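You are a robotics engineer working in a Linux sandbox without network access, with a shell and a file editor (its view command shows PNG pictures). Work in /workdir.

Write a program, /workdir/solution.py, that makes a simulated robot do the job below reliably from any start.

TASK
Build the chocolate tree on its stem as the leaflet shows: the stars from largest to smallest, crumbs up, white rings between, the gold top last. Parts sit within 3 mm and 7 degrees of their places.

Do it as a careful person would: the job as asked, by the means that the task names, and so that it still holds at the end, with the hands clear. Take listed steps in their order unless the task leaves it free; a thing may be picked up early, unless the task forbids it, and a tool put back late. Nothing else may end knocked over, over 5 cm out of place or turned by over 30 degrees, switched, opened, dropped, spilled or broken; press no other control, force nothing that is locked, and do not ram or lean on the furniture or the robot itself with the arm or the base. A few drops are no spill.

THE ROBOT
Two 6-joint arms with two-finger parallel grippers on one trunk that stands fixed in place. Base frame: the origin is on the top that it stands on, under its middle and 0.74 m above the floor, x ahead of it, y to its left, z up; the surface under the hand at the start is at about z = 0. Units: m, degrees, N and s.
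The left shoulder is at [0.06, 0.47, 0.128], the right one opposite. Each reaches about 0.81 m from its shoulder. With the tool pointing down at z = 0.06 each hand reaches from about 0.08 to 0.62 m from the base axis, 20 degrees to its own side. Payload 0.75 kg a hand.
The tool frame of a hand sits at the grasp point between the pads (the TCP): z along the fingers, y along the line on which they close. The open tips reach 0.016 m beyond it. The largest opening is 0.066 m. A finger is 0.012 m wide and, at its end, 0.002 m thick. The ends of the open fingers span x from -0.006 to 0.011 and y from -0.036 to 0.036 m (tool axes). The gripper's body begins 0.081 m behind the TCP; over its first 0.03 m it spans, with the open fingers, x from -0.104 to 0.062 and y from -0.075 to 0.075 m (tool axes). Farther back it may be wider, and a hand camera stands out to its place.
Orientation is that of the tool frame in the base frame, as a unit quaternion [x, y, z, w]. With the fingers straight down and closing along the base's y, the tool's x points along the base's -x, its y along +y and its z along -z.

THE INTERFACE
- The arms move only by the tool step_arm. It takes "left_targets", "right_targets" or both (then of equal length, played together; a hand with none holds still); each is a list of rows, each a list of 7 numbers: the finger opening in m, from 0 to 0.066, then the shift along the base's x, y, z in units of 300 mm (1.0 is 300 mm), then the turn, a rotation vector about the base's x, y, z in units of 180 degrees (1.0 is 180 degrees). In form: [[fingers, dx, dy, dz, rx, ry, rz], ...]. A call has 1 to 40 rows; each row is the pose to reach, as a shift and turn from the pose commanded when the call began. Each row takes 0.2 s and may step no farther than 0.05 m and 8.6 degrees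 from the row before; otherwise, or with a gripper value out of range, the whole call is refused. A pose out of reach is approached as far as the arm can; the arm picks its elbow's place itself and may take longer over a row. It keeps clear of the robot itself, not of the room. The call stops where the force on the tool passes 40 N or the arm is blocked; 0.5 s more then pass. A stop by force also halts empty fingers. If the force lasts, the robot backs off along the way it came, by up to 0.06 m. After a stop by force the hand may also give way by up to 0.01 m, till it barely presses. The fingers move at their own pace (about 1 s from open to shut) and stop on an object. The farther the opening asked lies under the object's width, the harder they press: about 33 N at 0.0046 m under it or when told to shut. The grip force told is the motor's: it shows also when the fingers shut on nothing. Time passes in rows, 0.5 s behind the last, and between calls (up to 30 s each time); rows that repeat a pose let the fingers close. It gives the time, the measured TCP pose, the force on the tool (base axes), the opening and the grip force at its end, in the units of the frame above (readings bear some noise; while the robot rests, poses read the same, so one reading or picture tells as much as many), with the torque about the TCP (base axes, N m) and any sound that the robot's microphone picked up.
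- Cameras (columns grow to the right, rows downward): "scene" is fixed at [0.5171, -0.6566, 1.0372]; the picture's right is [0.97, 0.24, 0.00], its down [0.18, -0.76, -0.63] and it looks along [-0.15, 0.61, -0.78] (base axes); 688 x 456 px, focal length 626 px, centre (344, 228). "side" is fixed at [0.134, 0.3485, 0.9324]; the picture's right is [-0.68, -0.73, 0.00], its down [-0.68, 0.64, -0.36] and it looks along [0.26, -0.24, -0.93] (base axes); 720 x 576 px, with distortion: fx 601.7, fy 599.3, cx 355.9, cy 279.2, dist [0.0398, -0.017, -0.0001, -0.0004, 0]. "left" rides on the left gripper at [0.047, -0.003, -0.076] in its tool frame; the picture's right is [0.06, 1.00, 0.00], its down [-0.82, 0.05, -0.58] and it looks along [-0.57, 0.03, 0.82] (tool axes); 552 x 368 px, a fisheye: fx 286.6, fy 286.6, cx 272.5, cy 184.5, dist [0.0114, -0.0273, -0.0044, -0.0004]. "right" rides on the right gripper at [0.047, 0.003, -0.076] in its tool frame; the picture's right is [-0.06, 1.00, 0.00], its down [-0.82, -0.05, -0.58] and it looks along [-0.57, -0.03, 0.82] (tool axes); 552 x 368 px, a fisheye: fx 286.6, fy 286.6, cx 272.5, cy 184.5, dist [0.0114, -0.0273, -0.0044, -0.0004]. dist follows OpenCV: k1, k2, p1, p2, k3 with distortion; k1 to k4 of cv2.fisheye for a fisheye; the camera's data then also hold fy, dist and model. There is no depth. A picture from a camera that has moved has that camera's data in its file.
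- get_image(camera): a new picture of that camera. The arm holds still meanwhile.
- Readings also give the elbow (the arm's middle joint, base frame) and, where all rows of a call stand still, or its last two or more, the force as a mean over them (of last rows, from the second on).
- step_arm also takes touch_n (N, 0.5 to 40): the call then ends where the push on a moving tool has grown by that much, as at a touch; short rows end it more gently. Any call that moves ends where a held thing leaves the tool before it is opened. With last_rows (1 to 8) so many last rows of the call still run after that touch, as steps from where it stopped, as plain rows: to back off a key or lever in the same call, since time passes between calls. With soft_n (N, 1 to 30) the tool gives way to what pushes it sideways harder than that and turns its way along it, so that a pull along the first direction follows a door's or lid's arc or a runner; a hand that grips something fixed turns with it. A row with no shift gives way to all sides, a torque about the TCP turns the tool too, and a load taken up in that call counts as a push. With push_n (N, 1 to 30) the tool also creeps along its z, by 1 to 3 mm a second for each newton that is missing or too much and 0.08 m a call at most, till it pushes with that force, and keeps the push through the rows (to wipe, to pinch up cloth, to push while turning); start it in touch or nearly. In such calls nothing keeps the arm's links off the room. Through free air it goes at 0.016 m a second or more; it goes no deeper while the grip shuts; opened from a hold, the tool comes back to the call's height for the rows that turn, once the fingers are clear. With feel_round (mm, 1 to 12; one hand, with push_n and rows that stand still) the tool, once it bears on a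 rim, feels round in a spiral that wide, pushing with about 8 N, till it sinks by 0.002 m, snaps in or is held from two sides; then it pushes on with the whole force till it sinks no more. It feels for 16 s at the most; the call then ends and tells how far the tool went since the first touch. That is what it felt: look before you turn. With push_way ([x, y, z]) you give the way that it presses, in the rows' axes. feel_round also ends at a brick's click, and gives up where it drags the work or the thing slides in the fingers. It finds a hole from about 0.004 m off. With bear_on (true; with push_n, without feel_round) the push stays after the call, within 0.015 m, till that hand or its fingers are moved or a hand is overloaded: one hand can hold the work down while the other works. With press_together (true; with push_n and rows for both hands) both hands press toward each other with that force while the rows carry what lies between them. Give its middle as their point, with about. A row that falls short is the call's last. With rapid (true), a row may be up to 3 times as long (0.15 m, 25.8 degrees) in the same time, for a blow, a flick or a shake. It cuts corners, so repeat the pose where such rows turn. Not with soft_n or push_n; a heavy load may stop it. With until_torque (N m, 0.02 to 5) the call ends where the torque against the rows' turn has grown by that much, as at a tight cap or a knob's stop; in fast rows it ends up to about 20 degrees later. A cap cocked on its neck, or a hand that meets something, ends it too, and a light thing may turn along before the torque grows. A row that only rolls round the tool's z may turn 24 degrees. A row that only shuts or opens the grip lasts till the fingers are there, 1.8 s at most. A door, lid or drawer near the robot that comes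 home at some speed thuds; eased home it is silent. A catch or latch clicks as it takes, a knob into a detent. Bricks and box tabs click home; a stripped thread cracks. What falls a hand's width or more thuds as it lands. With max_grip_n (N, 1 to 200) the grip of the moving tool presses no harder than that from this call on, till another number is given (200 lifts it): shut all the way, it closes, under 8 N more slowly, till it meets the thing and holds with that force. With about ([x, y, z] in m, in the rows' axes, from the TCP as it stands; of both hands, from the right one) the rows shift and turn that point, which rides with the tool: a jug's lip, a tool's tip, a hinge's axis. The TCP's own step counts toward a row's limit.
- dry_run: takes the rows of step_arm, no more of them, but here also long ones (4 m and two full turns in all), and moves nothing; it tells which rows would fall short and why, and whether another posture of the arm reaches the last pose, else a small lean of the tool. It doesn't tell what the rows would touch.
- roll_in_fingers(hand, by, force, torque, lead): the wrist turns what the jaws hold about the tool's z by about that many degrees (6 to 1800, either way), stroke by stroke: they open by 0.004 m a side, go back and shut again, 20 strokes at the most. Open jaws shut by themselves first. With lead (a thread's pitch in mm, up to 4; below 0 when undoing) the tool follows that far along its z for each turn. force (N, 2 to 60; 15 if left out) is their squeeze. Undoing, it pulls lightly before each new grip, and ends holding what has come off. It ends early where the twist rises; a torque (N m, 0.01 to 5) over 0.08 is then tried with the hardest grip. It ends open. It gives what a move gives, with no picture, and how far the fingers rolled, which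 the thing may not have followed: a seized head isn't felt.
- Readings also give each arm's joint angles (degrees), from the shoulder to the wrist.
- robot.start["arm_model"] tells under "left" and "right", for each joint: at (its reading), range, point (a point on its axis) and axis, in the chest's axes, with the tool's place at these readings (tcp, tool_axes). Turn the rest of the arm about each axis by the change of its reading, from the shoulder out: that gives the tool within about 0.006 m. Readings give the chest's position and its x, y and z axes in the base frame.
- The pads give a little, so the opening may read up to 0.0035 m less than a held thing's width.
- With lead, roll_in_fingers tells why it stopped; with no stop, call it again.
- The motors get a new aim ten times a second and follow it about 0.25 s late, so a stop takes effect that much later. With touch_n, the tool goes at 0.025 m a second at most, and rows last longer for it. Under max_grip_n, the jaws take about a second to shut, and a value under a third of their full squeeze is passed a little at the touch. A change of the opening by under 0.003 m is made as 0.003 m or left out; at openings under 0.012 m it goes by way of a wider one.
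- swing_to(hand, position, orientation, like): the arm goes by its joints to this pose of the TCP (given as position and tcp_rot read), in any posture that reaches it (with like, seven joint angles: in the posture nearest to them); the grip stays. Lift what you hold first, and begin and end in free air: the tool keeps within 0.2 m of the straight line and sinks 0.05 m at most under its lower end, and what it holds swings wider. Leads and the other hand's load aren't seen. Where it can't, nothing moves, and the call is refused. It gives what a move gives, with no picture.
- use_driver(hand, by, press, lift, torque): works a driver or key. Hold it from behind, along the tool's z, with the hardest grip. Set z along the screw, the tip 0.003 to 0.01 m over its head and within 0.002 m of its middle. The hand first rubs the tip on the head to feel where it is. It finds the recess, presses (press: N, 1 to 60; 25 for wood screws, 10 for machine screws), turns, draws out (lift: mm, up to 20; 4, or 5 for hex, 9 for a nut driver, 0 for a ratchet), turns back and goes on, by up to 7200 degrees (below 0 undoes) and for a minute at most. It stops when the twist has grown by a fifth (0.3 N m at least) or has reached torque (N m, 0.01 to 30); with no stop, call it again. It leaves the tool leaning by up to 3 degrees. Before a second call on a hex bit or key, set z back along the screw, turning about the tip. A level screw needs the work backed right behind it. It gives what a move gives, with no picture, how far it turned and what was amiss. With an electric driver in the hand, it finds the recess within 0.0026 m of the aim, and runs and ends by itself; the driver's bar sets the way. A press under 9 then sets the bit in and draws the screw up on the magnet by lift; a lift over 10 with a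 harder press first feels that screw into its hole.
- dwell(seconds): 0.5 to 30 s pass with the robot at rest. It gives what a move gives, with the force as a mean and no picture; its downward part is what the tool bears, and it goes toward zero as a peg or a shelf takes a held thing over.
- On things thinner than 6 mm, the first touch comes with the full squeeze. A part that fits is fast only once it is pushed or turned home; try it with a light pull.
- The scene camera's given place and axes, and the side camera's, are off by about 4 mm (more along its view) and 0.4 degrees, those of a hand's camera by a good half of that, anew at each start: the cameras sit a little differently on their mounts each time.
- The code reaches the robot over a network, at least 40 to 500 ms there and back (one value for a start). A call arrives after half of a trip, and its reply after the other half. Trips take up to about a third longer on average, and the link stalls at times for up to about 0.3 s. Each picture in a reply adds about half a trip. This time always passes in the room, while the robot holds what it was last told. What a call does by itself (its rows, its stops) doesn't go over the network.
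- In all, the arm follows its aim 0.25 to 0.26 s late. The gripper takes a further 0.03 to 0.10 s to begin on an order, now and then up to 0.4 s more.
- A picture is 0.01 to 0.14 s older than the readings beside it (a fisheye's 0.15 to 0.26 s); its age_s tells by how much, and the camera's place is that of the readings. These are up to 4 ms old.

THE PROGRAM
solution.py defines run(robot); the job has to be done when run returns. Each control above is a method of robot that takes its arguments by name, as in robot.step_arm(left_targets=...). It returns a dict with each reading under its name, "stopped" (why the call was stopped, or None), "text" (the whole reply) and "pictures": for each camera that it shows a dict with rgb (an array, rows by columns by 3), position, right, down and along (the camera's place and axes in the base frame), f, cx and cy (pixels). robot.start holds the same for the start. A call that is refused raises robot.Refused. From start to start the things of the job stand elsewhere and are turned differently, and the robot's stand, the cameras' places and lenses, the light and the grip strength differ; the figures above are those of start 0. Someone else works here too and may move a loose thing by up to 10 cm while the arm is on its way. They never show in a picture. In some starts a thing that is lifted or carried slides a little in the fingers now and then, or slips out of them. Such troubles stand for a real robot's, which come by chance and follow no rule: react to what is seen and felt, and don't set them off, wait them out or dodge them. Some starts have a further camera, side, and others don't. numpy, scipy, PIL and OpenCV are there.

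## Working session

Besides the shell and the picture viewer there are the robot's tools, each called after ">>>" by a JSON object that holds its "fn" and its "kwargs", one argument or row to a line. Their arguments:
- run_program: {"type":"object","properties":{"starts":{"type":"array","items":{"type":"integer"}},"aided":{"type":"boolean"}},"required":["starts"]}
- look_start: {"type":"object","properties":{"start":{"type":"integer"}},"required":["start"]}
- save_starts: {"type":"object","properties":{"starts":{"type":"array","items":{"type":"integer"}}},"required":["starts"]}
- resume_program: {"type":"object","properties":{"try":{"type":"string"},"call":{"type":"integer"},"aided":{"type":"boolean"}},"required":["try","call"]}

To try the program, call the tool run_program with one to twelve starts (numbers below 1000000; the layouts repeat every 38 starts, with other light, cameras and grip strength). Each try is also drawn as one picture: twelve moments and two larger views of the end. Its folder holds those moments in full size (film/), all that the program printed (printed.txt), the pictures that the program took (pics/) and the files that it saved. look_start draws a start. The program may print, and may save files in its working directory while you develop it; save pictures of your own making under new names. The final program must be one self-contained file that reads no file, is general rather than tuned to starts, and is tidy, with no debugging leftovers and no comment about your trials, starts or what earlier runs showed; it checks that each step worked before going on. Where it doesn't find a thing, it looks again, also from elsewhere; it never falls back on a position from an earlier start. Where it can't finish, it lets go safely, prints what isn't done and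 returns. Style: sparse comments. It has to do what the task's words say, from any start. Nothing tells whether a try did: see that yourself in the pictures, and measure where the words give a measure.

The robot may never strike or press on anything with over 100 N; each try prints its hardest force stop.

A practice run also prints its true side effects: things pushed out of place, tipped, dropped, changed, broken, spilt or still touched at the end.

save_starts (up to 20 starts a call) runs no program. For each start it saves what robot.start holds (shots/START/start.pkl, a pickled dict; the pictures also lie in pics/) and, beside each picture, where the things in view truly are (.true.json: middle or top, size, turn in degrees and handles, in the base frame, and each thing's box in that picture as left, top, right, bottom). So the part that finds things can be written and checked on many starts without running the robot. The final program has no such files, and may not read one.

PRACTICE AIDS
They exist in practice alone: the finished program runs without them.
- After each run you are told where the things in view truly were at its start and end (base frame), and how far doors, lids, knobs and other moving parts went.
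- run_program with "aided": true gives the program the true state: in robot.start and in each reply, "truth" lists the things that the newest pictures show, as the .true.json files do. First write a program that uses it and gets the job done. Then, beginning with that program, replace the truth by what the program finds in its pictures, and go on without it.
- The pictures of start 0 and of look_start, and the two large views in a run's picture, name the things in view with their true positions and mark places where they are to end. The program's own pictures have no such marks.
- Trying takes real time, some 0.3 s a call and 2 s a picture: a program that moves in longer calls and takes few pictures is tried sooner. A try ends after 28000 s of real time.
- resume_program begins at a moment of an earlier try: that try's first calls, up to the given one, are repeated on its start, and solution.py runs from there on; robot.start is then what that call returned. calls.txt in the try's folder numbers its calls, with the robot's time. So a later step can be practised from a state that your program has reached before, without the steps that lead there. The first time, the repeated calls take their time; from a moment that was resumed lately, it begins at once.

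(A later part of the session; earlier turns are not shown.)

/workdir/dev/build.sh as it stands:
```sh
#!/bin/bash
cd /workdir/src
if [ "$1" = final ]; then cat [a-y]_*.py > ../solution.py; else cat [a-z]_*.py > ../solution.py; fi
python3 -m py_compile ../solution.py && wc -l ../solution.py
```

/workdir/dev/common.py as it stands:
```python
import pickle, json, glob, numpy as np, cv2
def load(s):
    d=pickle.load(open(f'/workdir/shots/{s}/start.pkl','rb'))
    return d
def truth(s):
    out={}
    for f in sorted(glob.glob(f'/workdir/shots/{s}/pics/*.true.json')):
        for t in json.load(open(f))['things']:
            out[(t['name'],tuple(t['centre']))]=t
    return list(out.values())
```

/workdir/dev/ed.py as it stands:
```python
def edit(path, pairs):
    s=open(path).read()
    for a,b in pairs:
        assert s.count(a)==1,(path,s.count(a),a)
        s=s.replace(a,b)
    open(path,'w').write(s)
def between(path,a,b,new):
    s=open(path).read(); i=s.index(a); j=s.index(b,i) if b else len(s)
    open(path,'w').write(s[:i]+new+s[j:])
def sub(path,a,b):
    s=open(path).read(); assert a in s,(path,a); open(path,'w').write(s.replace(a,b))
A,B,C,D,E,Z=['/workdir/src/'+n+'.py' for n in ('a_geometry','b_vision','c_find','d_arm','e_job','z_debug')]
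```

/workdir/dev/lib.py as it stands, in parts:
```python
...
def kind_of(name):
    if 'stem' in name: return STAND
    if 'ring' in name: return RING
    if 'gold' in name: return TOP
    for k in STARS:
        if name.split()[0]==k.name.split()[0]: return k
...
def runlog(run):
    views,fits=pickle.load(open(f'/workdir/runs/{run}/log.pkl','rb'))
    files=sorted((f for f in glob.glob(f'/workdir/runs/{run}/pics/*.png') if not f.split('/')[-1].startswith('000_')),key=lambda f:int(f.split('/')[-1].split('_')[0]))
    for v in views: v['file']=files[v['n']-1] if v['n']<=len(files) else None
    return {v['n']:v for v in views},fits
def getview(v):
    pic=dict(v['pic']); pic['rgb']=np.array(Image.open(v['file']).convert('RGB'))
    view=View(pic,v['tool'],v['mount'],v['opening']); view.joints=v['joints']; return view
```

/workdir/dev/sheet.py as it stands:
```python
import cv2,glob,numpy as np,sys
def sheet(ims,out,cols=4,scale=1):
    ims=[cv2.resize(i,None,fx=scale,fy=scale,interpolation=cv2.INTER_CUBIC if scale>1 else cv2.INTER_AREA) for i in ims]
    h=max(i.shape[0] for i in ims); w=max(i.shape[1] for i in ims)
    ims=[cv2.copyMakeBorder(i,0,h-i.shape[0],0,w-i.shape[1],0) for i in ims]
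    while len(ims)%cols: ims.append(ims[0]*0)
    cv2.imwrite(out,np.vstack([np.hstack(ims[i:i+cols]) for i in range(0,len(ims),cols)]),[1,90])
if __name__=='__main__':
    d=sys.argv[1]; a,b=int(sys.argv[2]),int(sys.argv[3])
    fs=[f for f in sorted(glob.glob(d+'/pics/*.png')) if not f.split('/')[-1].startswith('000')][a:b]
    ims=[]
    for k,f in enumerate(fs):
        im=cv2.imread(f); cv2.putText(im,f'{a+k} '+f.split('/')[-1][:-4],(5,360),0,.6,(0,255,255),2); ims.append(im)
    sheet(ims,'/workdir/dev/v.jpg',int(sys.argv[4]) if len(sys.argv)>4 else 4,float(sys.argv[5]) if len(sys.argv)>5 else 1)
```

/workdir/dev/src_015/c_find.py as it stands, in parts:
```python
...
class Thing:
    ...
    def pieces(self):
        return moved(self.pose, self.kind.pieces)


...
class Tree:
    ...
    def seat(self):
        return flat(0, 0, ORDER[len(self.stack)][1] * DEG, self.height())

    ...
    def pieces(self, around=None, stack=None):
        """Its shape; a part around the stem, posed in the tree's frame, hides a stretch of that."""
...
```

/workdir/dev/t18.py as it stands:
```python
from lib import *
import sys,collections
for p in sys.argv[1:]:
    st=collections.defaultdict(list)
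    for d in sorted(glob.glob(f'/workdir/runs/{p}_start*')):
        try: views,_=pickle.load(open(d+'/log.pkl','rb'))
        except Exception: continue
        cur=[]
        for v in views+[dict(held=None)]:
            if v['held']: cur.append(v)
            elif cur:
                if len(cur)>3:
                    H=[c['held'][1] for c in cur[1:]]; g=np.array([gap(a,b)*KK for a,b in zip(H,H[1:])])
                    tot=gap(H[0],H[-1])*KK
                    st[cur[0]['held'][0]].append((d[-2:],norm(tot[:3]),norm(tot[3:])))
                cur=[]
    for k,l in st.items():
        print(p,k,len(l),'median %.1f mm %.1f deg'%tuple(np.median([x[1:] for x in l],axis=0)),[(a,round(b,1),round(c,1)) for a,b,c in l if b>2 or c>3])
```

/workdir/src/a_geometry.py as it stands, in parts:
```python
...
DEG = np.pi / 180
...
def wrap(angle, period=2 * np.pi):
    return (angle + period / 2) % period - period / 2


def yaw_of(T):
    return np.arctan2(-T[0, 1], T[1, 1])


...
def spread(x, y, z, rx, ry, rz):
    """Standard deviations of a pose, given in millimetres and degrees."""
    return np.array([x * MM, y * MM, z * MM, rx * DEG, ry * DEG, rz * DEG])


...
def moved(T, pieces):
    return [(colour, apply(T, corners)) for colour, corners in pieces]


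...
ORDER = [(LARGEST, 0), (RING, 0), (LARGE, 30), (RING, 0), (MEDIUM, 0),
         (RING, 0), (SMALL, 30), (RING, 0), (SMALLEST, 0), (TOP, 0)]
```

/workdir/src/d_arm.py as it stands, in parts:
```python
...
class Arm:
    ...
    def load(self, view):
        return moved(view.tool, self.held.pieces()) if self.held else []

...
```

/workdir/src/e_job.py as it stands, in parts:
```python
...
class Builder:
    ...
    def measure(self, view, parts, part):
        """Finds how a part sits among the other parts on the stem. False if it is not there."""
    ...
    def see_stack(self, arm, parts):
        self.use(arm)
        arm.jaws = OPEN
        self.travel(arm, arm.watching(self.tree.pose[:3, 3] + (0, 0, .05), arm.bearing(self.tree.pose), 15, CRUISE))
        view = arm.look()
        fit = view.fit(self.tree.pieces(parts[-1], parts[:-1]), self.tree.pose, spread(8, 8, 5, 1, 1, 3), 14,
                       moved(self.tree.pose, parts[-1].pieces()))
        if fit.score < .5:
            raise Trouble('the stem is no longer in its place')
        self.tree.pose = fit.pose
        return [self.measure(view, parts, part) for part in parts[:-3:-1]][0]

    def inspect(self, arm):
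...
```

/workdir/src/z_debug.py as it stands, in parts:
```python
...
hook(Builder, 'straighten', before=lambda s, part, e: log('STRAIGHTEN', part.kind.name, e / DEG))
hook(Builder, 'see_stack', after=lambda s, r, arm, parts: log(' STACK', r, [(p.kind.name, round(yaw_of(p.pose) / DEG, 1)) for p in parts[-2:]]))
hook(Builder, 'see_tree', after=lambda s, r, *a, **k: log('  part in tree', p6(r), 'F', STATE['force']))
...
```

```bash
cd /workdir/dev && cat > t19.py <<'E'
from lib import *
import sys,collections
class R:
    def __init__(s,d): s.start=d
b=Builder(R(load(0))); K={k.name:k for k,_ in ORDER}; res=collections.defaultdict(list)
for d in sorted(glob.glob(f'/workdir/runs/{sys.argv[1]}_start*')):
    r=d.split('/')[-1]; views,fits=runlog(r)
    for n in sorted({m for m,w,*_ in fits if w=='see_stack'}):
        v=views[n]; nxt=views.get(n+1)
        if not v['truth']: continue
        view=getview(v); b.tree.stack=[Thing(K[a],T.copy()) for a,T in v['stack']]
        if not nxt or len(nxt['stack'])>len(v['stack']):
            if len(b.tree.stack)<10: b.tree.stack.append(Thing(ORDER[len(b.tree.stack)][0],b.tree.seat()))
        parts=b.tree.stack
        if not parts: continue
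        b.tree.pose=v['tree']
        fit=view.fit(b.tree.pieces(parts[-1], parts[:-1]), b.tree.pose, spread(8, 8, 5, 1, 1, 3), 14, moved(b.tree.pose, parts[-1].pieces())); b.tree.pose=fit.pose
        st=[t for t in v['truth'] if 'stem' in t['name']]
        for i,p in list(enumerate(parts))[::-1]:
            if not p.kind.period: continue
            tr=[t for t in v['truth'] if kind_of(t['name']) is p.kind]
            ok=b.measure(view,parts,p)
            if tr and st:
                e=wrap(yaw_of(p.pose)/DEG-(tr[0]['yaw']-st[0]['yaw']),p.kind.period/DEG); res[p.kind.name,len(parts)-1-i].append((e,ok))
                if abs(e)>2.5 or not ok: print(r,n,p.kind.name,len(parts)-1-i,ok,round(e,1))
for k,l in sorted(res.items()): print(k,len(l),'rms %.1f'%np.sqrt(np.mean([e*e for e,_ in l])),sum(not o for _,o in l))
E
(python3 t19.py 014 > /tmp/a0 & python3 t19.py 015 > /tmp/a1; wait; cat /tmp/a0; grep -v rms /tmp/a1)
```

```text
014_start28 79 large star 1 False -0.7
014_start28 79 largest star 3 False -0.9
014_start31 115 medium star 4 True 3.4
('gold top', 0) 11 rms 0.8 0
('large star', 0) 11 rms 0.4 0
('large star', 1) 12 rms 0.6 1
('large star', 2) 15 rms 0.5 0
('large star', 3) 11 rms 0.7 0
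('large star', 4) 11 rms 0.6 0
('large star', 5) 11 rms 0.7 0
('large star', 6) 11 rms 0.5 0
('large star', 7) 11 rms 0.6 0
('largest star', 0) 11 rms 0.5 0
('largest star', 1) 11 rms 0.5 0
('largest star', 2) 11 rms 0.5 0
('largest star', 3) 12 rms 0.5 1
('largest star', 4) 15 rms 0.5 0
('largest star', 5) 11 rms 0.4 0
('largest star', 6) 11 rms 0.4 0
('largest star', 7) 11 rms 0.4 0
('largest star', 8) 11 rms 0.4 0
('largest star', 9) 11 rms 0.4 0
('medium star', 0) 15 rms 0.4 0
('medium star', 1) 11 rms 0.3 0
('medium star', 2) 11 rms 0.4 0
('medium star', 3) 11 rms 0.5 0
('medium star', 4) 11 rms 1.1 0
('medium star', 5) 11 rms 0.4 0
('small star', 0) 11 rms 0.4 0
('small star', 1) 11 rms 0.5 0
('small star', 2) 11 rms 0.5 0
('small star', 3) 11 rms 0.5 0
('smallest star', 0) 11 rms 0.3 0
('smallest star', 1) 11 rms 0.5 0
015_start12 113 large star 6 True -2.9
015_start13 122 medium star 5 True 3.0
```

```bash
cd /workdir/dev && cat > e2.py <<'E'
from ed import *
edit(E,[("        return [self.measure(view, parts, part) for part in parts[:-3:-1]][0]\n",
"""        there = self.measure(view, parts, parts[-1])
        for part in parts[:-1]:
            if part.kind.period:
                self.measure(view, parts, part)
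        return there
""")])
edit(Z,[("for p in parts[-2:]]","for p in parts if p.kind.period]"),("(p.kind.name, round(yaw_of(p.pose) / DEG, 1))","float(round(wrap(yaw_of(p.pose), 30 * DEG) / DEG, 1))")])
E
python3 e2.py && ./build.sh && cp -r ../src src_016
```

```text
1626 ../solution.py
```

>>> {"fn": "run_program", "kwargs": {
  "starts": [43,66,67,69,74,50,39,53,46,64,45,55],
  "aided": true
}}

```text
start 43: the program ran to its end; ended at 1240 s after 595 calls; force stops 0; side effects: none; picture: runs/016_start43/film.png
truly, at the start (base frame, m): chocolate tree stem middle [0.34, 0.046, 0.073], turned -89.0 degrees; largest chocolate star middle [0.25, 0.2, 0.006], turned -87.0 degrees; white chocolate ring middle [0.494, 0.045, 0.006], turned -100.0 degrees; large chocolate star middle [0.184, -0.073, 0.006], turned -84.0 degrees; white chocolate ring middle [0.334, -0.102, 0.006], turned -120.0 degrees; medium chocolate star middle [0.167, 0.354, 0.006], turned -34.0 degrees; white chocolate ring middle [0.357, 0.208, 0.006], turned 144.0 degrees; small chocolate star middle [0.281, -0.227, 0.006], turned -49.0 degrees; white chocolate ring middle [0.469, -0.056, 0.006], turned -63.0 degrees; smallest chocolate star middle [0.452, 0.379, 0.006], turned 23.0 degrees; gold tree top middle [0.443, -0.151, 0.026], turned -178.0 degrees; tree leaflet middle [0.631, -0.045, 0.133], turned -89.0 degrees; pie dish middle [0.61, -0.48, 0.023], turned -90.0 degrees
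truly, at the end (base frame, m): chocolate tree stem middle [0.342, 0.045, 0.073], turned -89.0 degrees; largest chocolate star middle [0.341, 0.045, 0.036], turned -89.0 degrees; white chocolate ring middle [0.342, 0.045, 0.093], turned -126.0 degrees; large chocolate star middle [0.341, 0.045, 0.059], turned -60.0 degrees; white chocolate ring middle [0.341, 0.045, 0.07], turned -90.0 degrees; medium chocolate star middle [0.341, 0.045, 0.081], turned 90.0 degrees; small chocolate star middle [0.342, 0.045, 0.104], turned 1.0 degrees; white chocolate ring middle [0.342, 0.045, 0.116], turned 8.0 degrees; smallest chocolate star middle [0.341, 0.045, 0.127], turned 31.0 degrees; gold tree top middle [0.341, 0.045, 0.158], turned -89.0 degrees
stack 10 t 1239.6 troubles ['the small star is no longer in its place']

start 66: the program ran to its end; ended at 1265 s after 577 calls; force stops 0; side effects: none; picture: runs/016_start66/film.png
truly, at the start (base frame, m): chocolate tree stem middle [0.332, 0.092, 0.073], turned -87.0 degrees; largest chocolate star middle [0.165, 0.183, 0.006], turned -93.0 degrees; white chocolate ring middle [0.268, 0.219, 0.006], turned -56.0 degrees; large chocolate star middle [0.143, -0.011, 0.006], turned -113.0 degrees; white chocolate ring middle [0.4, -0.031, 0.006], turned 148.0 degrees; medium chocolate star middle [0.152, 0.341, 0.006], turned -27.0 degrees; white chocolate ring middle [0.399, 0.282, 0.006], turned -42.0 degrees; small chocolate star middle [0.305, -0.153, 0.006], turned 95.0 degrees; white chocolate ring middle [0.347, -0.021, 0.006], turned -106.0 degrees; smallest chocolate star middle [0.392, 0.433, 0.006], turned -27.0 degrees; gold tree top middle [0.411, -0.207, 0.026], turned -62.0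 degrees; tree leaflet middle [0.602, 0.084, 0.133], turned -73.0 degrees
truly, at the end (base frame, m): chocolate tree stem middle [0.331, 0.092, 0.073], turned -87.0 degrees; largest chocolate star middle [0.331, 0.092, 0.036], turned -28.0 degrees; white chocolate ring middle [0.331, 0.092, 0.047], turned -61.0 degrees; large chocolate star middle [0.331, 0.092, 0.059], turned -57.0 degrees; white chocolate ring middle [0.331, 0.091, 0.116], turned -179.0 degrees; medium chocolate star middle [0.331, 0.092, 0.081], turned -29.0 degrees; white chocolate ring middle [0.331, 0.091, 0.07], turned -127.0 degrees; small chocolate star middle [0.331, 0.092, 0.104], turned -176.0 degrees; white chocolate ring middle [0.331, 0.091, 0.093], turned -113.0 degrees; smallest chocolate star middle [0.331, 0.092, 0.127], turned -87.0 degrees; gold tree top middle [0.331, 0.092, 0.158], turned -86.0 degrees
stack 10 t 1265.0 troubles ['the hand does not get down to the medium star']

start 67: the program ran to its end; ended at 1028 s after 508 calls; force stops 0; side effects: none; picture: runs/016_start67/film.png
truly, at the start (base frame, m): chocolate tree stem middle [0.28, 0.12, 0.073], turned -93.0 degrees; largest chocolate star middle [0.219, 0.295, 0.006], turned -113.0 degrees; white chocolate ring middle [0.431, 0.229, 0.006], turned -121.0 degrees; large chocolate star middle [0.143, 0.031, 0.006], turned -92.0 degrees; white chocolate ring middle [0.426, 0.076, 0.006], turned -54.0 degrees; medium chocolate star middle [0.225, 0.489, 0.006], turned -68.0 degrees; white chocolate ring middle [0.34, 0.316, 0.006], turned -74.0 degrees; small chocolate star middle [0.099, -0.16, 0.006], turned -34.0 degrees; white chocolate ring middle [0.361, -0.066, 0.006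], turned -111.0 degrees; smallest chocolate star middle [0.425, 0.449, 0.006], turned -171.0 degrees; gold tree top middle [0.24, -0.129, 0.026], turned -87.0 degrees; tree leaflet middle [0.606, 0.259, 0.133], turned -88.0 degrees; pie dish middle [0.56, -0.38, 0.023], turned -90.0 degrees
truly, at the end (base frame, m): chocolate tree stem middle [0.28, 0.121, 0.073], turned -93.0 degrees; largest chocolate star middle [0.279, 0.121, 0.036], turned -153.0 degrees; white chocolate ring middle [0.28, 0.121, 0.07], turned -114.0 degrees; large chocolate star middle [0.28, 0.121, 0.059], turned -63.0 degrees; white chocolate ring middle [0.28, 0.12, 0.093], turned -68.0 degrees; medium chocolate star middle [0.28, 0.121, 0.081], turned 147.0 degrees; white chocolate ring middle [0.28, 0.12, 0.047], turned -104.0 degrees; small chocolate star middle [0.28, 0.121, 0.104], turned -62.0 degrees; white chocolate ring middle [0.28, 0.121, 0.116], turned -125.0 degrees; smallest chocolate star middle [0.279, 0.121, 0.127], turned 87.0 degrees; gold tree top middle [0.279, 0.12, 0.158], turned -93.0 degrees; pie dish middle [0.56, -0.38, 0.023], turned -90.0 degrees; tree leaflet middle [0.606, 0.259, 0.133], turned -88.0 degrees
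stack 10 t 1027.7 troubles None

start 69: the program ran to its end; ended at 1069 s after 535 calls; force stops 0; side effects: none; picture: runs/016_start69/film.png
truly, at the start (base frame, m): chocolate tree stem middle [0.293, 0.041, 0.073], turned -82.0 degrees; largest chocolate star middle [0.136, 0.135, 0.006], turned -84.0 degrees; white chocolate ring middle [0.32, 0.159, 0.006], turned 145.0 degrees; large chocolate star middle [0.224, -0.111, 0.006], turned -97.0 degrees; white chocolate ring middle [0.364, -0.089, 0.006], turned -124.0 degrees; medium chocolate star middle [0.11, 0.32, 0.006], turned -89.0 degrees; white chocolate ring middle [0.285, 0.267, 0.006], turned -91.0 degrees; small chocolate star middle [0.143, -0.26, 0.006], turned -18.0 degrees; white chocolate ring middle [0.309, -0.1, 0.006], turned 68.0 degrees; smallest chocolate star middle [0.304, 0.335, 0.006], turned -9.0 degrees; gold tree top middle [0.231, -0.264, 0.026], turned -103.0 degrees; tree leaflet middle [0.531, -0.035, 0.133], turned -85.0 degrees
truly, at the end (base frame, m): chocolate tree stem middle [0.295, 0.039, 0.073], turned -82.0 degrees; largest chocolate star middle [0.295, 0.039, 0.036], turned -144.0 degrees; white chocolate ring middle [0.295, 0.039, 0.047], turned 140.0 degrees; large chocolate star middle [0.295, 0.039, 0.059], turned -111.0 degrees; white chocolate ring middle [0.295, 0.04, 0.116], turned -106.0 degrees; medium chocolate star middle [0.295, 0.039, 0.081], turned 159.0 degrees; white chocolate ring middle [0.295, 0.039, 0.07], turned -171.0 degrees; small chocolate star middle [0.295, 0.039, 0.104], turned 9.0 degrees; white chocolate ring middle [0.296, 0.04, 0.093], turned 86.0 degrees; smallest chocolate star middle [0.295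, 0.039, 0.127], turned -82.0 degrees; gold tree top middle [0.295, 0.039, 0.158], turned -82.0 degrees; pie dish middle [0.56, -0.48, 0.023], turned -90.0 degrees
stack 10 t 1068.8 troubles ['the white ring is no longer in its place']

start 74: the program ran to its end; ended at 1056 s after 493 calls; force stops 0; side effects: none; picture: runs/016_start74/film.png
truly, at the start (base frame, m): chocolate tree stem middle [0.286, 0.038, 0.073], turned -107.0 degrees; largest chocolate star middle [0.119, 0.095, 0.006], turned -74.0 degrees; white chocolate ring middle [0.409, 0.142, 0.006], turned -77.0 degrees; large chocolate star middle [0.225, -0.12, 0.006], turned -77.0 degrees; white chocolate ring middle [0.354, -0.101, 0.006], turned 169.0 degrees; medium chocolate star middle [0.157, 0.297, 0.006], turned -77.0 degrees; white chocolate ring middle [0.327, 0.263, 0.006], turned 73.0 degrees; small chocolate star middle [0.115, -0.239, 0.006], turned 96.0 degrees; white chocolate ring middle [0.401, -0.154, 0.006], turned -115.0 degrees; smallest chocolate star middle [0.257, 0.275, 0.006], turned -43.0 degrees; gold tree top middle [0.373, -0.223, 0.026], turned -51.0 degrees; tree leaflet middle [0.568, 0.005, 0.133], turned -97.0 degrees
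truly, at the end (base frame, m): chocolate tree stem middle [0.367, 0.014, 0.073], turned -104.0 degrees; largest chocolate star middle [0.367, 0.014, 0.036], turned -44.0 degrees; white chocolate ring middle [0.367, 0.014, 0.047], turned -108.0 degrees; large chocolate star middle [0.367, 0.014, 0.059], turned -75.0 degrees; white chocolate ring middle [0.367, 0.014, 0.07], turned -174.0 degrees; medium chocolate star middle [0.367, 0.014, 0.081], turned -105.0 degrees; white chocolate ring middle [0.367, 0.014, 0.093], turned 28.0 degrees; small chocolate star middle [0.367, 0.014, 0.104], turned 46.0 degrees; white chocolate ring middle [0.367, 0.014, 0.116], turned -99.0 degrees; smallest chocolate star middle [0.367, 0.014, 0.127], turned -44.0 degrees; gold tree top middle [0.367, 0.014, 0.158], turned -103.0 degrees; pie dish middle [0.56, -0.48, 0.023], turned -90.0 degrees
stack 10 t 1056.0 troubles None

start 50: the program ran to its end; ended at 1189 s after 547 calls; force stops 0; side effects: none; picture: runs/016_start50/film.png
truly, at the start (base frame, m): chocolate tree stem middle [0.142, 0.005, 0.073], turned 96.0 degrees; largest chocolate star middle [0.073, 0.156, 0.006], turned -87.0 degrees; white chocolate ring middle [0.171, 0.116, 0.006], turned -91.0 degrees; large chocolate star middle [0.064, -0.165, 0.006], turned -70.0 degrees; white chocolate ring middle [0.216, -0.115, 0.006], turned 123.0 degrees; medium chocolate star middle [0.064, 0.31, 0.006], turned -127.0 degrees; white chocolate ring middle [0.25, 0.19, 0.006], turned -80.0 degrees; small chocolate star middle [0.076, -0.294, 0.006], turned -169.0 degrees; white chocolate ring middle [0.259, -0.224, 0.006], turned -89.0 degrees; smallest chocolate star middle [0.295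, 0.344, 0.006], turned -154.0 degrees; gold tree top middle [0.224, -0.283, 0.026], turned -95.0 degrees; tree leaflet middle [0.399, 0.06, 0.133], turned -88.0 degrees
truly, at the end (base frame, m): chocolate tree stem middle [0.142, 0.005, 0.073], turned 96.0 degrees; largest chocolate star middle [0.142, 0.005, 0.036], turned -144.0 degrees; white chocolate ring middle [0.142, 0.005, 0.116], turned -115.0 degrees; large chocolate star middle [0.141, 0.005, 0.059], turned -113.0 degrees; white chocolate ring middle [0.142, 0.005, 0.047], turned 120.0 degrees; medium chocolate star middle [0.142, 0.005, 0.081], turned 96.0 degrees; white chocolate ring middle [0.142, 0.005, 0.07], turned -3.0 degrees; small chocolate star middle [0.141, 0.005, 0.104], turned -113.0 degrees; white chocolate ring middle [0.142, 0.006, 0.093], turned 3.0 degrees; smallest chocolate star middle [0.142, 0.005, 0.127], turned -145.0 degrees; gold tree top middle [0.142, 0.005, 0.158], turned -83.0 degrees; cereal bowl middle [0.51, 0.51, 0.034], turned -90.0 degrees; pie dish middle [0.46, -0.53, 0.023], turned -90.0 degrees; tree leaflet middle [0.399, 0.06, 0.133], turned -88.0 degrees
stack 10 t 1188.6 troubles ['the left arm stopped: stopped in row 5 (left hand): the held thing lef', 'the largest star is no longer in its place', 'the smallest star is no longer in its place']

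start 39: the program ran to its end; ended at 1058 s after 533 calls; force stops 0; side effects: none; picture: runs/016_start39/film.png
truly, at the start (base frame, m): chocolate tree stem middle [0.337, 0.15, 0.073], turned -98.0 degrees; largest chocolate star middle [0.247, 0.311, 0.006], turned -90.0 degrees; white chocolate ring middle [0.332, 0.263, 0.006], turned -107.0 degrees; large chocolate star middle [0.196, -0.012, 0.006], turned -68.0 degrees; white chocolate ring middle [0.437, 0.022, 0.006], turned -54.0 degrees; medium chocolate star middle [0.239, 0.445, 0.006], turned -87.0 degrees; white chocolate ring middle [0.36, 0.341, 0.006], turned 69.0 degrees; small chocolate star middle [0.184, -0.144, 0.006], turned 89.0 degrees; white chocolate ring middle [0.425, -0.041, 0.006], turned -85.0 degrees; smallest chocolate star middle [0.497, 0.321, 0.006], turned -9.0 degrees; gold tree top middle [0.478, -0.069, 0.026], turned -168.0 degrees; tree leaflet middle [0.661, 0.229, 0.133], turned -89.0 degrees
truly, at the end (base frame, m): chocolate tree stem middle [0.34, 0.147, 0.073], turned -98.0 degrees; largest chocolate star middle [0.34, 0.147, 0.036], turned -98.0 degrees; white chocolate ring middle [0.34, 0.148, 0.07], turned 176.0 degrees; large chocolate star middle [0.34, 0.148, 0.059], turned -68.0 degrees; white chocolate ring middle [0.34, 0.148, 0.093], turned -48.0 degrees; medium chocolate star middle [0.34, 0.148, 0.081], turned -34.0 degrees; white chocolate ring middle [0.34, 0.147, 0.047], turned 30.0 degrees; small chocolate star middle [0.34, 0.148, 0.104], turned 113.0 degrees; white chocolate ring middle [0.34, 0.147, 0.116], turned -80.0 degrees; smallest chocolate star middle [0.34, 0.147, 0.127], turned 82.0 degrees;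 gold tree top middle [0.34, 0.147, 0.158], turned -98.0 degrees
stack 10 t 1058.2 troubles ['the small star is no longer in its place']

start 53: the program ran to its end; ended at 1249 s after 544 calls; force stops 0; side effects: none; picture: runs/016_start53/film.png
truly, at the start (base frame, m): chocolate tree stem middle [0.286, 0.054, 0.073], turned 86.0 degrees; largest chocolate star middle [0.113, 0.189, 0.006], turned -63.0 degrees; white chocolate ring middle [0.246, 0.161, 0.006], turned -100.0 degrees; large chocolate star middle [0.235, -0.121, 0.006], turned -19.0 degrees; white chocolate ring middle [0.343, -0.081, 0.006], turned -93.0 degrees; medium chocolate star middle [0.251, 0.269, 0.006], turned -67.0 degrees; white chocolate ring middle [0.351, 0.186, 0.006], turned -80.0 degrees; small chocolate star middle [0.238, -0.277, 0.006], turned -16.0 degrees; white chocolate ring middle [0.326, -0.144, 0.006], turned -86.0 degrees; smallest chocolate star middle [0.234, 0.425, 0.006], turned -101.0 degrees; gold tree top middle [0.382, -0.169, 0.026], turned -97.0 degrees; tree leaflet middle [0.549, 0.132, 0.133], turned -106.0 degrees
truly, at the end (base frame, m): chocolate tree stem middle [0.287, 0.056, 0.073], turned 86.0 degrees; largest chocolate star middle [0.286, 0.056, 0.036], turned -35.0 degrees; white chocolate ring middle [0.287, 0.056, 0.07], turned -53.0 degrees; large chocolate star middle [0.287, 0.056, 0.059], turned -3.0 degrees; white chocolate ring middle [0.286, 0.055, 0.116], turned -2.0 degrees; medium chocolate star middle [0.287, 0.055, 0.081], turned -34.0 degrees; white chocolate ring middle [0.287, 0.055, 0.047], turned -98.0 degrees; small chocolate star middle [0.287, 0.056, 0.104], turned -64.0 degrees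; white chocolate ring middle [0.287, 0.056, 0.093], turned -39.0 degrees; smallest chocolate star middle [0.286, 0.056, 0.127], turned -95.0 degrees; gold tree top middle [0.286, 0.056, 0.158], turned -93.0 degrees; pie dish middle [0.56, -0.48, 0.023], turned -90.0 degrees
stack 10 t 1249.1 troubles ['the white ring is no longer in its place']

start 46: the program ran to its end; ended at 1188 s after 568 calls; force stops 0; side effects: none; picture: runs/016_start46/film.png
truly, at the start (base frame, m): chocolate tree stem middle [0.3, 0.039, 0.073], turned -90.0 degrees; largest chocolate star middle [0.152, 0.081, 0.006], turned -89.0 degrees; white chocolate ring middle [0.294, 0.167, 0.006], turned -64.0 degrees; large chocolate star middle [0.241, -0.107, 0.006], turned -36.0 degrees; white chocolate ring middle [0.388, -0.076, 0.006], turned -114.0 degrees; medium chocolate star middle [0.174, 0.24, 0.006], turned 90.0 degrees; white chocolate ring middle [0.372, 0.27, 0.006], turned -101.0 degrees; small chocolate star middle [0.258, -0.297, 0.006], turned -67.0 degrees; white chocolate ring middle [0.356, -0.153, 0.006], turned -100.0 degrees; smallest chocolate star middle [0.42, 0.347, 0.006], turned -10.0 degrees; gold tree top middle [0.441, -0.167, 0.026], turned 16.0 degrees; tree leaflet middle [0.553, 0.085, 0.133], turned -87.0 degrees
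truly, at the end (base frame, m): chocolate tree stem middle [0.3, 0.045, 0.073], turned -90.0 degrees; largest chocolate star middle [0.3, 0.045, 0.036], turned -30.0 degrees; white chocolate ring middle [0.3, 0.045, 0.07], turned -22.0 degrees; large chocolate star middle [0.3, 0.045, 0.059], turned 0.0 degrees; white chocolate ring middle [0.3, 0.045, 0.093], turned -104.0 degrees; medium chocolate star middle [0.3, 0.045, 0.081], turned 90.0 degrees; white chocolate ring middle [0.3, 0.045, 0.047], turned -131.0 degrees; small chocolate star middle [0.3, 0.045, 0.104], turned -117.0 degrees; white chocolate ring middle [0.3, 0.045, 0.116], turned -46.0 degrees; smallest chocolate star middle [0.3, 0.045, 0.127], turned 90.0 degrees; gold tree top middle [0.3, 0.045, 0.158], turned 90.0 degrees
stack 10 t 1187.5 troubles ['the left arm stopped: stopped in row 5 (left hand): the held thing lef']

start 64: the program ran to its end; ended at 1212 s after 546 calls; force stops 0; side effects: none; picture: runs/016_start64/film.png
truly, at the start (base frame, m): chocolate tree stem middle [0.276, -0.078, 0.073], turned -87.0 degrees; largest chocolate star middle [0.194, 0.088, 0.006], turned -100.0 degrees; white chocolate ring middle [0.397, 0.045, 0.006], turned -125.0 degrees; large chocolate star middle [0.288, -0.219, 0.006], turned -79.0 degrees; white chocolate ring middle [0.421, -0.111, 0.006], turned -109.0 degrees; medium chocolate star middle [0.239, 0.269, 0.006], turned -81.0 degrees; white chocolate ring middle [0.309, 0.114, 0.006], turned 145.0 degrees; small chocolate star middle [0.16, -0.208, 0.006], turned 24.0 degrees; white chocolate ring middle [0.419, -0.178, 0.006], turned -103.0 degrees; smallest chocolate star middle [0.354, 0.192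, 0.006], turned -67.0 degrees; gold tree top middle [0.335, -0.31, 0.026], turned -12.0 degrees; tree leaflet middle [0.596, -0.066, 0.133], turned -102.0 degrees; pie dish middle [0.61, -0.58, 0.023], turned -90.0 degrees
truly, at the end (base frame, m): chocolate tree stem middle [0.275, -0.078, 0.073], turned -87.0 degrees; largest chocolate star middle [0.275, -0.078, 0.036], turned -146.0 degrees; white chocolate ring middle [0.276, -0.078, 0.116], turned -153.0 degrees; large chocolate star middle [0.275, -0.079, 0.059], turned -58.0 degrees; white chocolate ring middle [0.275, -0.078, 0.047], turned -142.0 degrees; medium chocolate star middle [0.275, -0.079, 0.081], turned -148.0 degrees; white chocolate ring middle [0.276, -0.078, 0.093], turned 76.0 degrees; small chocolate star middle [0.275, -0.079, 0.104], turned 2.0 degrees; white chocolate ring middle [0.276, -0.078, 0.07], turned -172.0 degrees; smallest chocolate star middle [0.275, -0.078, 0.127], turned -28.0 degrees; gold tree top middle [0.275, -0.078, 0.158], turned 92.0 degrees
stack 10 t 1212.1 troubles ['the large star is no longer in its place']

start 45: the program ran to its end; ended at 1024 s after 520 calls; force stops 0; side effects: none; picture: runs/016_start45/film.png
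truly, at the start (base frame, m): chocolate tree stem middle [0.308, -0.062, 0.073], turned -82.0 degrees; largest chocolate star middle [0.182, 0.103, 0.006], turned -91.0 degrees; white chocolate ring middle [0.313, 0.12, 0.006], turned 19.0 degrees; large chocolate star middle [0.223, -0.215, 0.006], turned -66.0 degrees; white chocolate ring middle [0.337, -0.177, 0.006], turned -114.0 degrees; medium chocolate star middle [0.167, 0.249, 0.006], turned -36.0 degrees; white chocolate ring middle [0.405, 0.168, 0.006], turned -98.0 degrees; small chocolate star middle [0.171, -0.367, 0.006], turned -17.0 degrees; white chocolate ring middle [0.353, -0.286, 0.006], turned 59.0 degrees; smallest chocolate star middle [0.345, 0.243, 0.006], turned -27.0 degrees; gold tree top middle [0.345, -0.358, 0.026], turned -78.0 degrees; tree leaflet middle [0.565, -0.017, 0.133], turned -94.0 degrees
truly, at the end (base frame, m): chocolate tree stem middle [0.308, -0.062, 0.073], turned -82.0 degrees; largest chocolate star middle [0.308, -0.062, 0.036], turned -141.0 degrees; white chocolate ring middle [0.308, -0.061, 0.093], turned -22.0 degrees; large chocolate star middle [0.308, -0.062, 0.059], turned -52.0 degrees; white chocolate ring middle [0.308, -0.062, 0.07], turned -37.0 degrees; medium chocolate star middle [0.308, -0.061, 0.081], turned -82.0 degrees; white chocolate ring middle [0.308, -0.061, 0.116], turned -170.0 degrees; small chocolate star middle [0.308, -0.061, 0.104], turned -52.0 degrees; white chocolate ring middle [0.308, -0.061, 0.047], turned 56.0 degrees; smallest chocolate star middle [0.308, -0.062, 0.127], turned -141.0 degrees; gold tree top middle [0.308, -0.061, 0.158], turned -83.0 degrees
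stack 10 t 1023.5 troubles None

start 55: the program ran to its end; ended at 1046 s after 444 calls; force stops 0; side effects: none; picture: runs/016_start55/film.png
truly, at the start (base frame, m): chocolate tree stem middle [0.324, -0.008, 0.073], turned -93.0 degrees; largest chocolate star middle [0.153, 0.138, 0.006], turned -126.0 degrees; white chocolate ring middle [0.374, 0.117, 0.006], turned -117.0 degrees; large chocolate star middle [0.197, -0.163, 0.006], turned -70.0 degrees; white chocolate ring middle [0.337, -0.175, 0.006], turned -77.0 degrees; medium chocolate star middle [0.288, 0.2, 0.006], turned -76.0 degrees; white chocolate ring middle [0.373, 0.174, 0.006], turned -104.0 degrees; small chocolate star middle [0.235, -0.342, 0.006], turned 84.0 degrees; white chocolate ring middle [0.409, -0.249, 0.006], turned -78.0 degrees; smallest chocolate star middle [0.306, 0.305, 0.006], turned -65.0 degrees; gold tree top middle [0.31, -0.313, 0.026], turned -62.0 degrees; tree leaflet middle [0.589, -0.071, 0.133], turned -101.0 degrees
truly, at the end (base frame, m): chocolate tree stem middle [0.328, -0.01, 0.073], turned -92.0 degrees; largest chocolate star middle [0.328, -0.01, 0.036], turned -92.0 degrees; white chocolate ring middle [0.329, -0.01, 0.07], turned -92.0 degrees; large chocolate star middle [0.329, -0.01, 0.059], turned -62.0 degrees; white chocolate ring middle [0.329, -0.01, 0.047], turned -48.0 degrees; medium chocolate star middle [0.329, -0.01, 0.081], turned -32.0 degrees; white chocolate ring middle [0.329, -0.01, 0.093], turned -119.0 degrees; small chocolate star middle [0.329, -0.01, 0.104], turned -2.0 degrees; white chocolate ring middle [0.329, -0.01, 0.116], turned -50.0 degrees; smallest chocolate star middle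 [0.328, -0.01, 0.127], turned -32.0 degrees; gold tree top middle [0.328, -0.01, 0.158], turned -92.0 degrees
stack 10 t 1046.2 troubles None
```

```bash
cd /workdir; ls runs/016_start66; for s in 43 66 69 50 39 53 46 64 74; do echo == $s; grep -B4 -A1 -E "TROUBLE" runs/016_start$s/log.txt | grep -vE "see_|part in|STACK" | cut -c1-170; done; grep -c STRAIGHTEN runs/016_*/log.txt | grep -v ":0"; cd dev; python3 t15.py 016; python3 t18.py 016 | sed 's/np.float64//g'
```

```text
calls.txt
film
film.png
log.pkl
log.txt
pics
printed.txt
solution.py
== 43
  735 PLAN call 351 small star right 0.052 tilt -8 cost 3.4 [ 280.2 -226.3] [190.  -40.    0.    0.    0.   88.7] 
  753 TRUTH small chocolate star [ 261. -280.    6.] -62.0 0
  756    settle [ 0.3  0.2 -2.2  0.5  0.2 -0.4]
  756    #94 take_hold c1 n248 s0.06 [-0.7  0.8 -1.3  0.   0.  -3.2]
  756 TROUBLE call 359 the small star is no longer in its place
  758    grip 0.066 0.066 0.0 [ 0.1  0.2 -0.1 -0.   0.  -0. ]
== 66
  502  INSPECT True 4 [ 0.   0.  63.6  0.   0.   0. ] tree [336.3  93.1  -1.8   0.1  -0.   93.8]
  502 PLAN call 229 medium star left 0.016 tilt 20 cost 6.6 [153.5 342.2] False 
  517    settle [ 0.9 -0.2 28.3 -0.2  0.3 -0.1]
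  517    #65 take_hold c1 n224 s0.92 [-0.   0.1  0.3 -0.1 -0.1  0.2]
  517 TROUBLE call 236 the hand does not get down to the medium star
  523    grip 0.066 0.066 0.0 [ 0.1  0.   0.2  0.  -0.   0. ]
== 69
  265 TRUTH white chocolate ring [257. 298.   6.] -91.0 0
  267 TRUTH white chocolate ring [248. 308.   6.] -90.0 0
  269    settle [-0.1  0.2 -1.  -0.1  0.1 -0. ]
  269    #31 take_hold c3 n89 s0.00 [ 0.1  1.4 -0.9  0.  -0.   0. ]
  269 TROUBLE call 108 the white ring is no longer in its place
  274    grip 0.066 0.0661 0.1 [-0.  -0.1  0.3 -0.   0.   0. ]
== 50
  189  held off nominal [ 1.1 -0.4 -1.7  0.1  0.2 -0.5]
  191 STOPPED call 66 stopped in row 5 (left hand): the held thing left the tool; the commanded pose is now the measured one
  191 TRUTH largest chocolate star [ 75. 178.   6.] -86.0 0
  191 TROUBLE call 66 the left arm stopped: stopped in row 5 (left hand): the held thing left the tool; the commanded pose is now the measured one
  193    grip 0.03 0.0301 0.0 [ 0.2 -0.   0.   0.  -0.2  0. ]
--
  250 PLAN call 94 largest star left 0.016 tilt 13 cost 1.0 [ 67.7 177.3] False 
  277 TRUTH largest chocolate star [  2. 217.   6.] -82.0 0
  279    settle [-0.4  0.3 -0.1  0.1  0.4 -0.1]
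  279    #27 take_hold c1 n324 s0.05 [-0.9  1.8 -1.1  0.1 -0.  -4.5]
  279 TROUBLE call 102 the largest star is no longer in its place
  285    grip 0.066 0.0661 0.0 [ 0.1 -0.1  0.3  0.   0.   0. ]
--
  959    #113 measure c1 n50 s1.00 [-0.2 -0.   0.3 -0.3  0.   0.3]
  959  INSPECT True 8 [  0.    0.  109.2   0.    0.    0. ] tree [136.4   2.8   0.9   0.3  -0.2  96.5]
  959 PLAN call 441 smallest star right 0.043 tilt -8 cost 6.3 [180.1 -64. ] False 
  978 TROUBLE call 446 the smallest star is no longer in its place
  981    grip 0.066 0.0655 0.0 [ 0.   0.  -0.1  0.  -0.  -0. ]
== 39
  599 PLAN call 301 small star right 0.052 tilt -8 cost 2.6 [ 179.6 -143.8] [210.   0.   0.   0.   0.  90.] 
  617 TRUTH small chocolate star [ 147. -106.    6.] 77.0 0
  622    settle [-0.1 -1.1  0.6 -0.   0.1  0.2]
  622    #83 take_hold c1 n236 s0.01 [-0.9  0.5 -2.  -0.  -0.   2.3]
  622 TROUBLE call 310 the small star is no longer in its place
  624    grip 0.066 0.066 0.1 [ 0.  -0.1 -0.  -0.  -0.  -0. ]
== 53
  665 TRUTH white chocolate ring [184.  60.   6.] -105.0 0
  668 TRUTH white chocolate ring [192.  70.   6.] -107.0 0
  671    settle [-0.5 -0.7 -0.5  0.1 -0.1 -0.1]
  671    #76 take_hold c3 n94 s0.04 [-0.9  0.6  4.5  0.  -0.   0. ]
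  671 TROUBLE call 287 the white ring is no longer in its place
  678    grip 0.066 0.0655 0.1 [ 0. -0.  0.  0. -0. -0.]
== 46
  885  held off nominal [-0.2  0.6 -0.4 -0.7 -0.9 -2.1]
  887 STOPPED call 433 stopped in row 5 (left hand): the held thing left the tool; the commanded pose is now the measured one
  887 TRUTH smallest chocolate star [401. 443.   6.] 18.0 180
  887 TROUBLE call 433 the left arm stopped: stopped in row 5 (left hand): the held thing left the tool; the commanded pose is now the measured one
  889    grip 0.064 0.0636 0.0 [0. 0. 0. 0. 0. 0.]
== 64
  357 TRUTH large chocolate star [ 253. -272.    6.] -73.0 0
  359 TRUTH large chocolate star [ 242. -288.    6.] -71.0 0
  359    settle [ 0.8  0.6 -0.7  0.2 -0.1  0. ]
  359    #41 take_hold c1 n277 s0.04 [-1.9 -2.9  1.1  0.  -0.   0.5]
  359 TROUBLE call 146 the large star is no longer in its place
  362    grip 0.066 0.066 0.1 [ 0.  0.  0. -0. -0.  0.]
== 74
35 40 1 settles 2.0 max 2 worst 3.6 max 3.6 F 2.2 max 2.2 steps 3.0
40 50 7 settles 1.4 max 2 worst 1.5 max 2.3 F 13.6 max 19.9 steps 1.9
50 70 67 settles 1.5 max 3 worst 1.1 max 2.6 F 6.8 max 18.3 steps 2.9
70 180 45 settles 1.4 max 2 worst 1.0 max 2.2 F 3.1 max 6.1 steps 3.2
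016 largest star 12 median 0.6 mm 0.3 deg [('46', (3.0), (1.7)), ('55', (8.2), (6.8))]
016 white ring 48 median 0.3 mm 0.1 deg []
016 large star 12 median 0.4 mm 0.3 deg [('55', (5.7), (7.9)), ('67', (3.2), (4.4))]
016 medium star 12 median 0.2 mm 0.2 deg [('45', (2.6), (3.1)), ('66', (1.2), (6.4))]
016 small star 12 median 0.6 mm 0.4 deg [('55', (4.2), (10.5)), ('67', (1.8), (4.6))]
016 smallest star 12 median 0.4 mm 0.2 deg [('67', (2.0), (0.8))]
016 gold top 12 median 0.2 mm 0.4 deg [('39', (7.4), (0.9)), ('55', (4.1), (0.5))]
```

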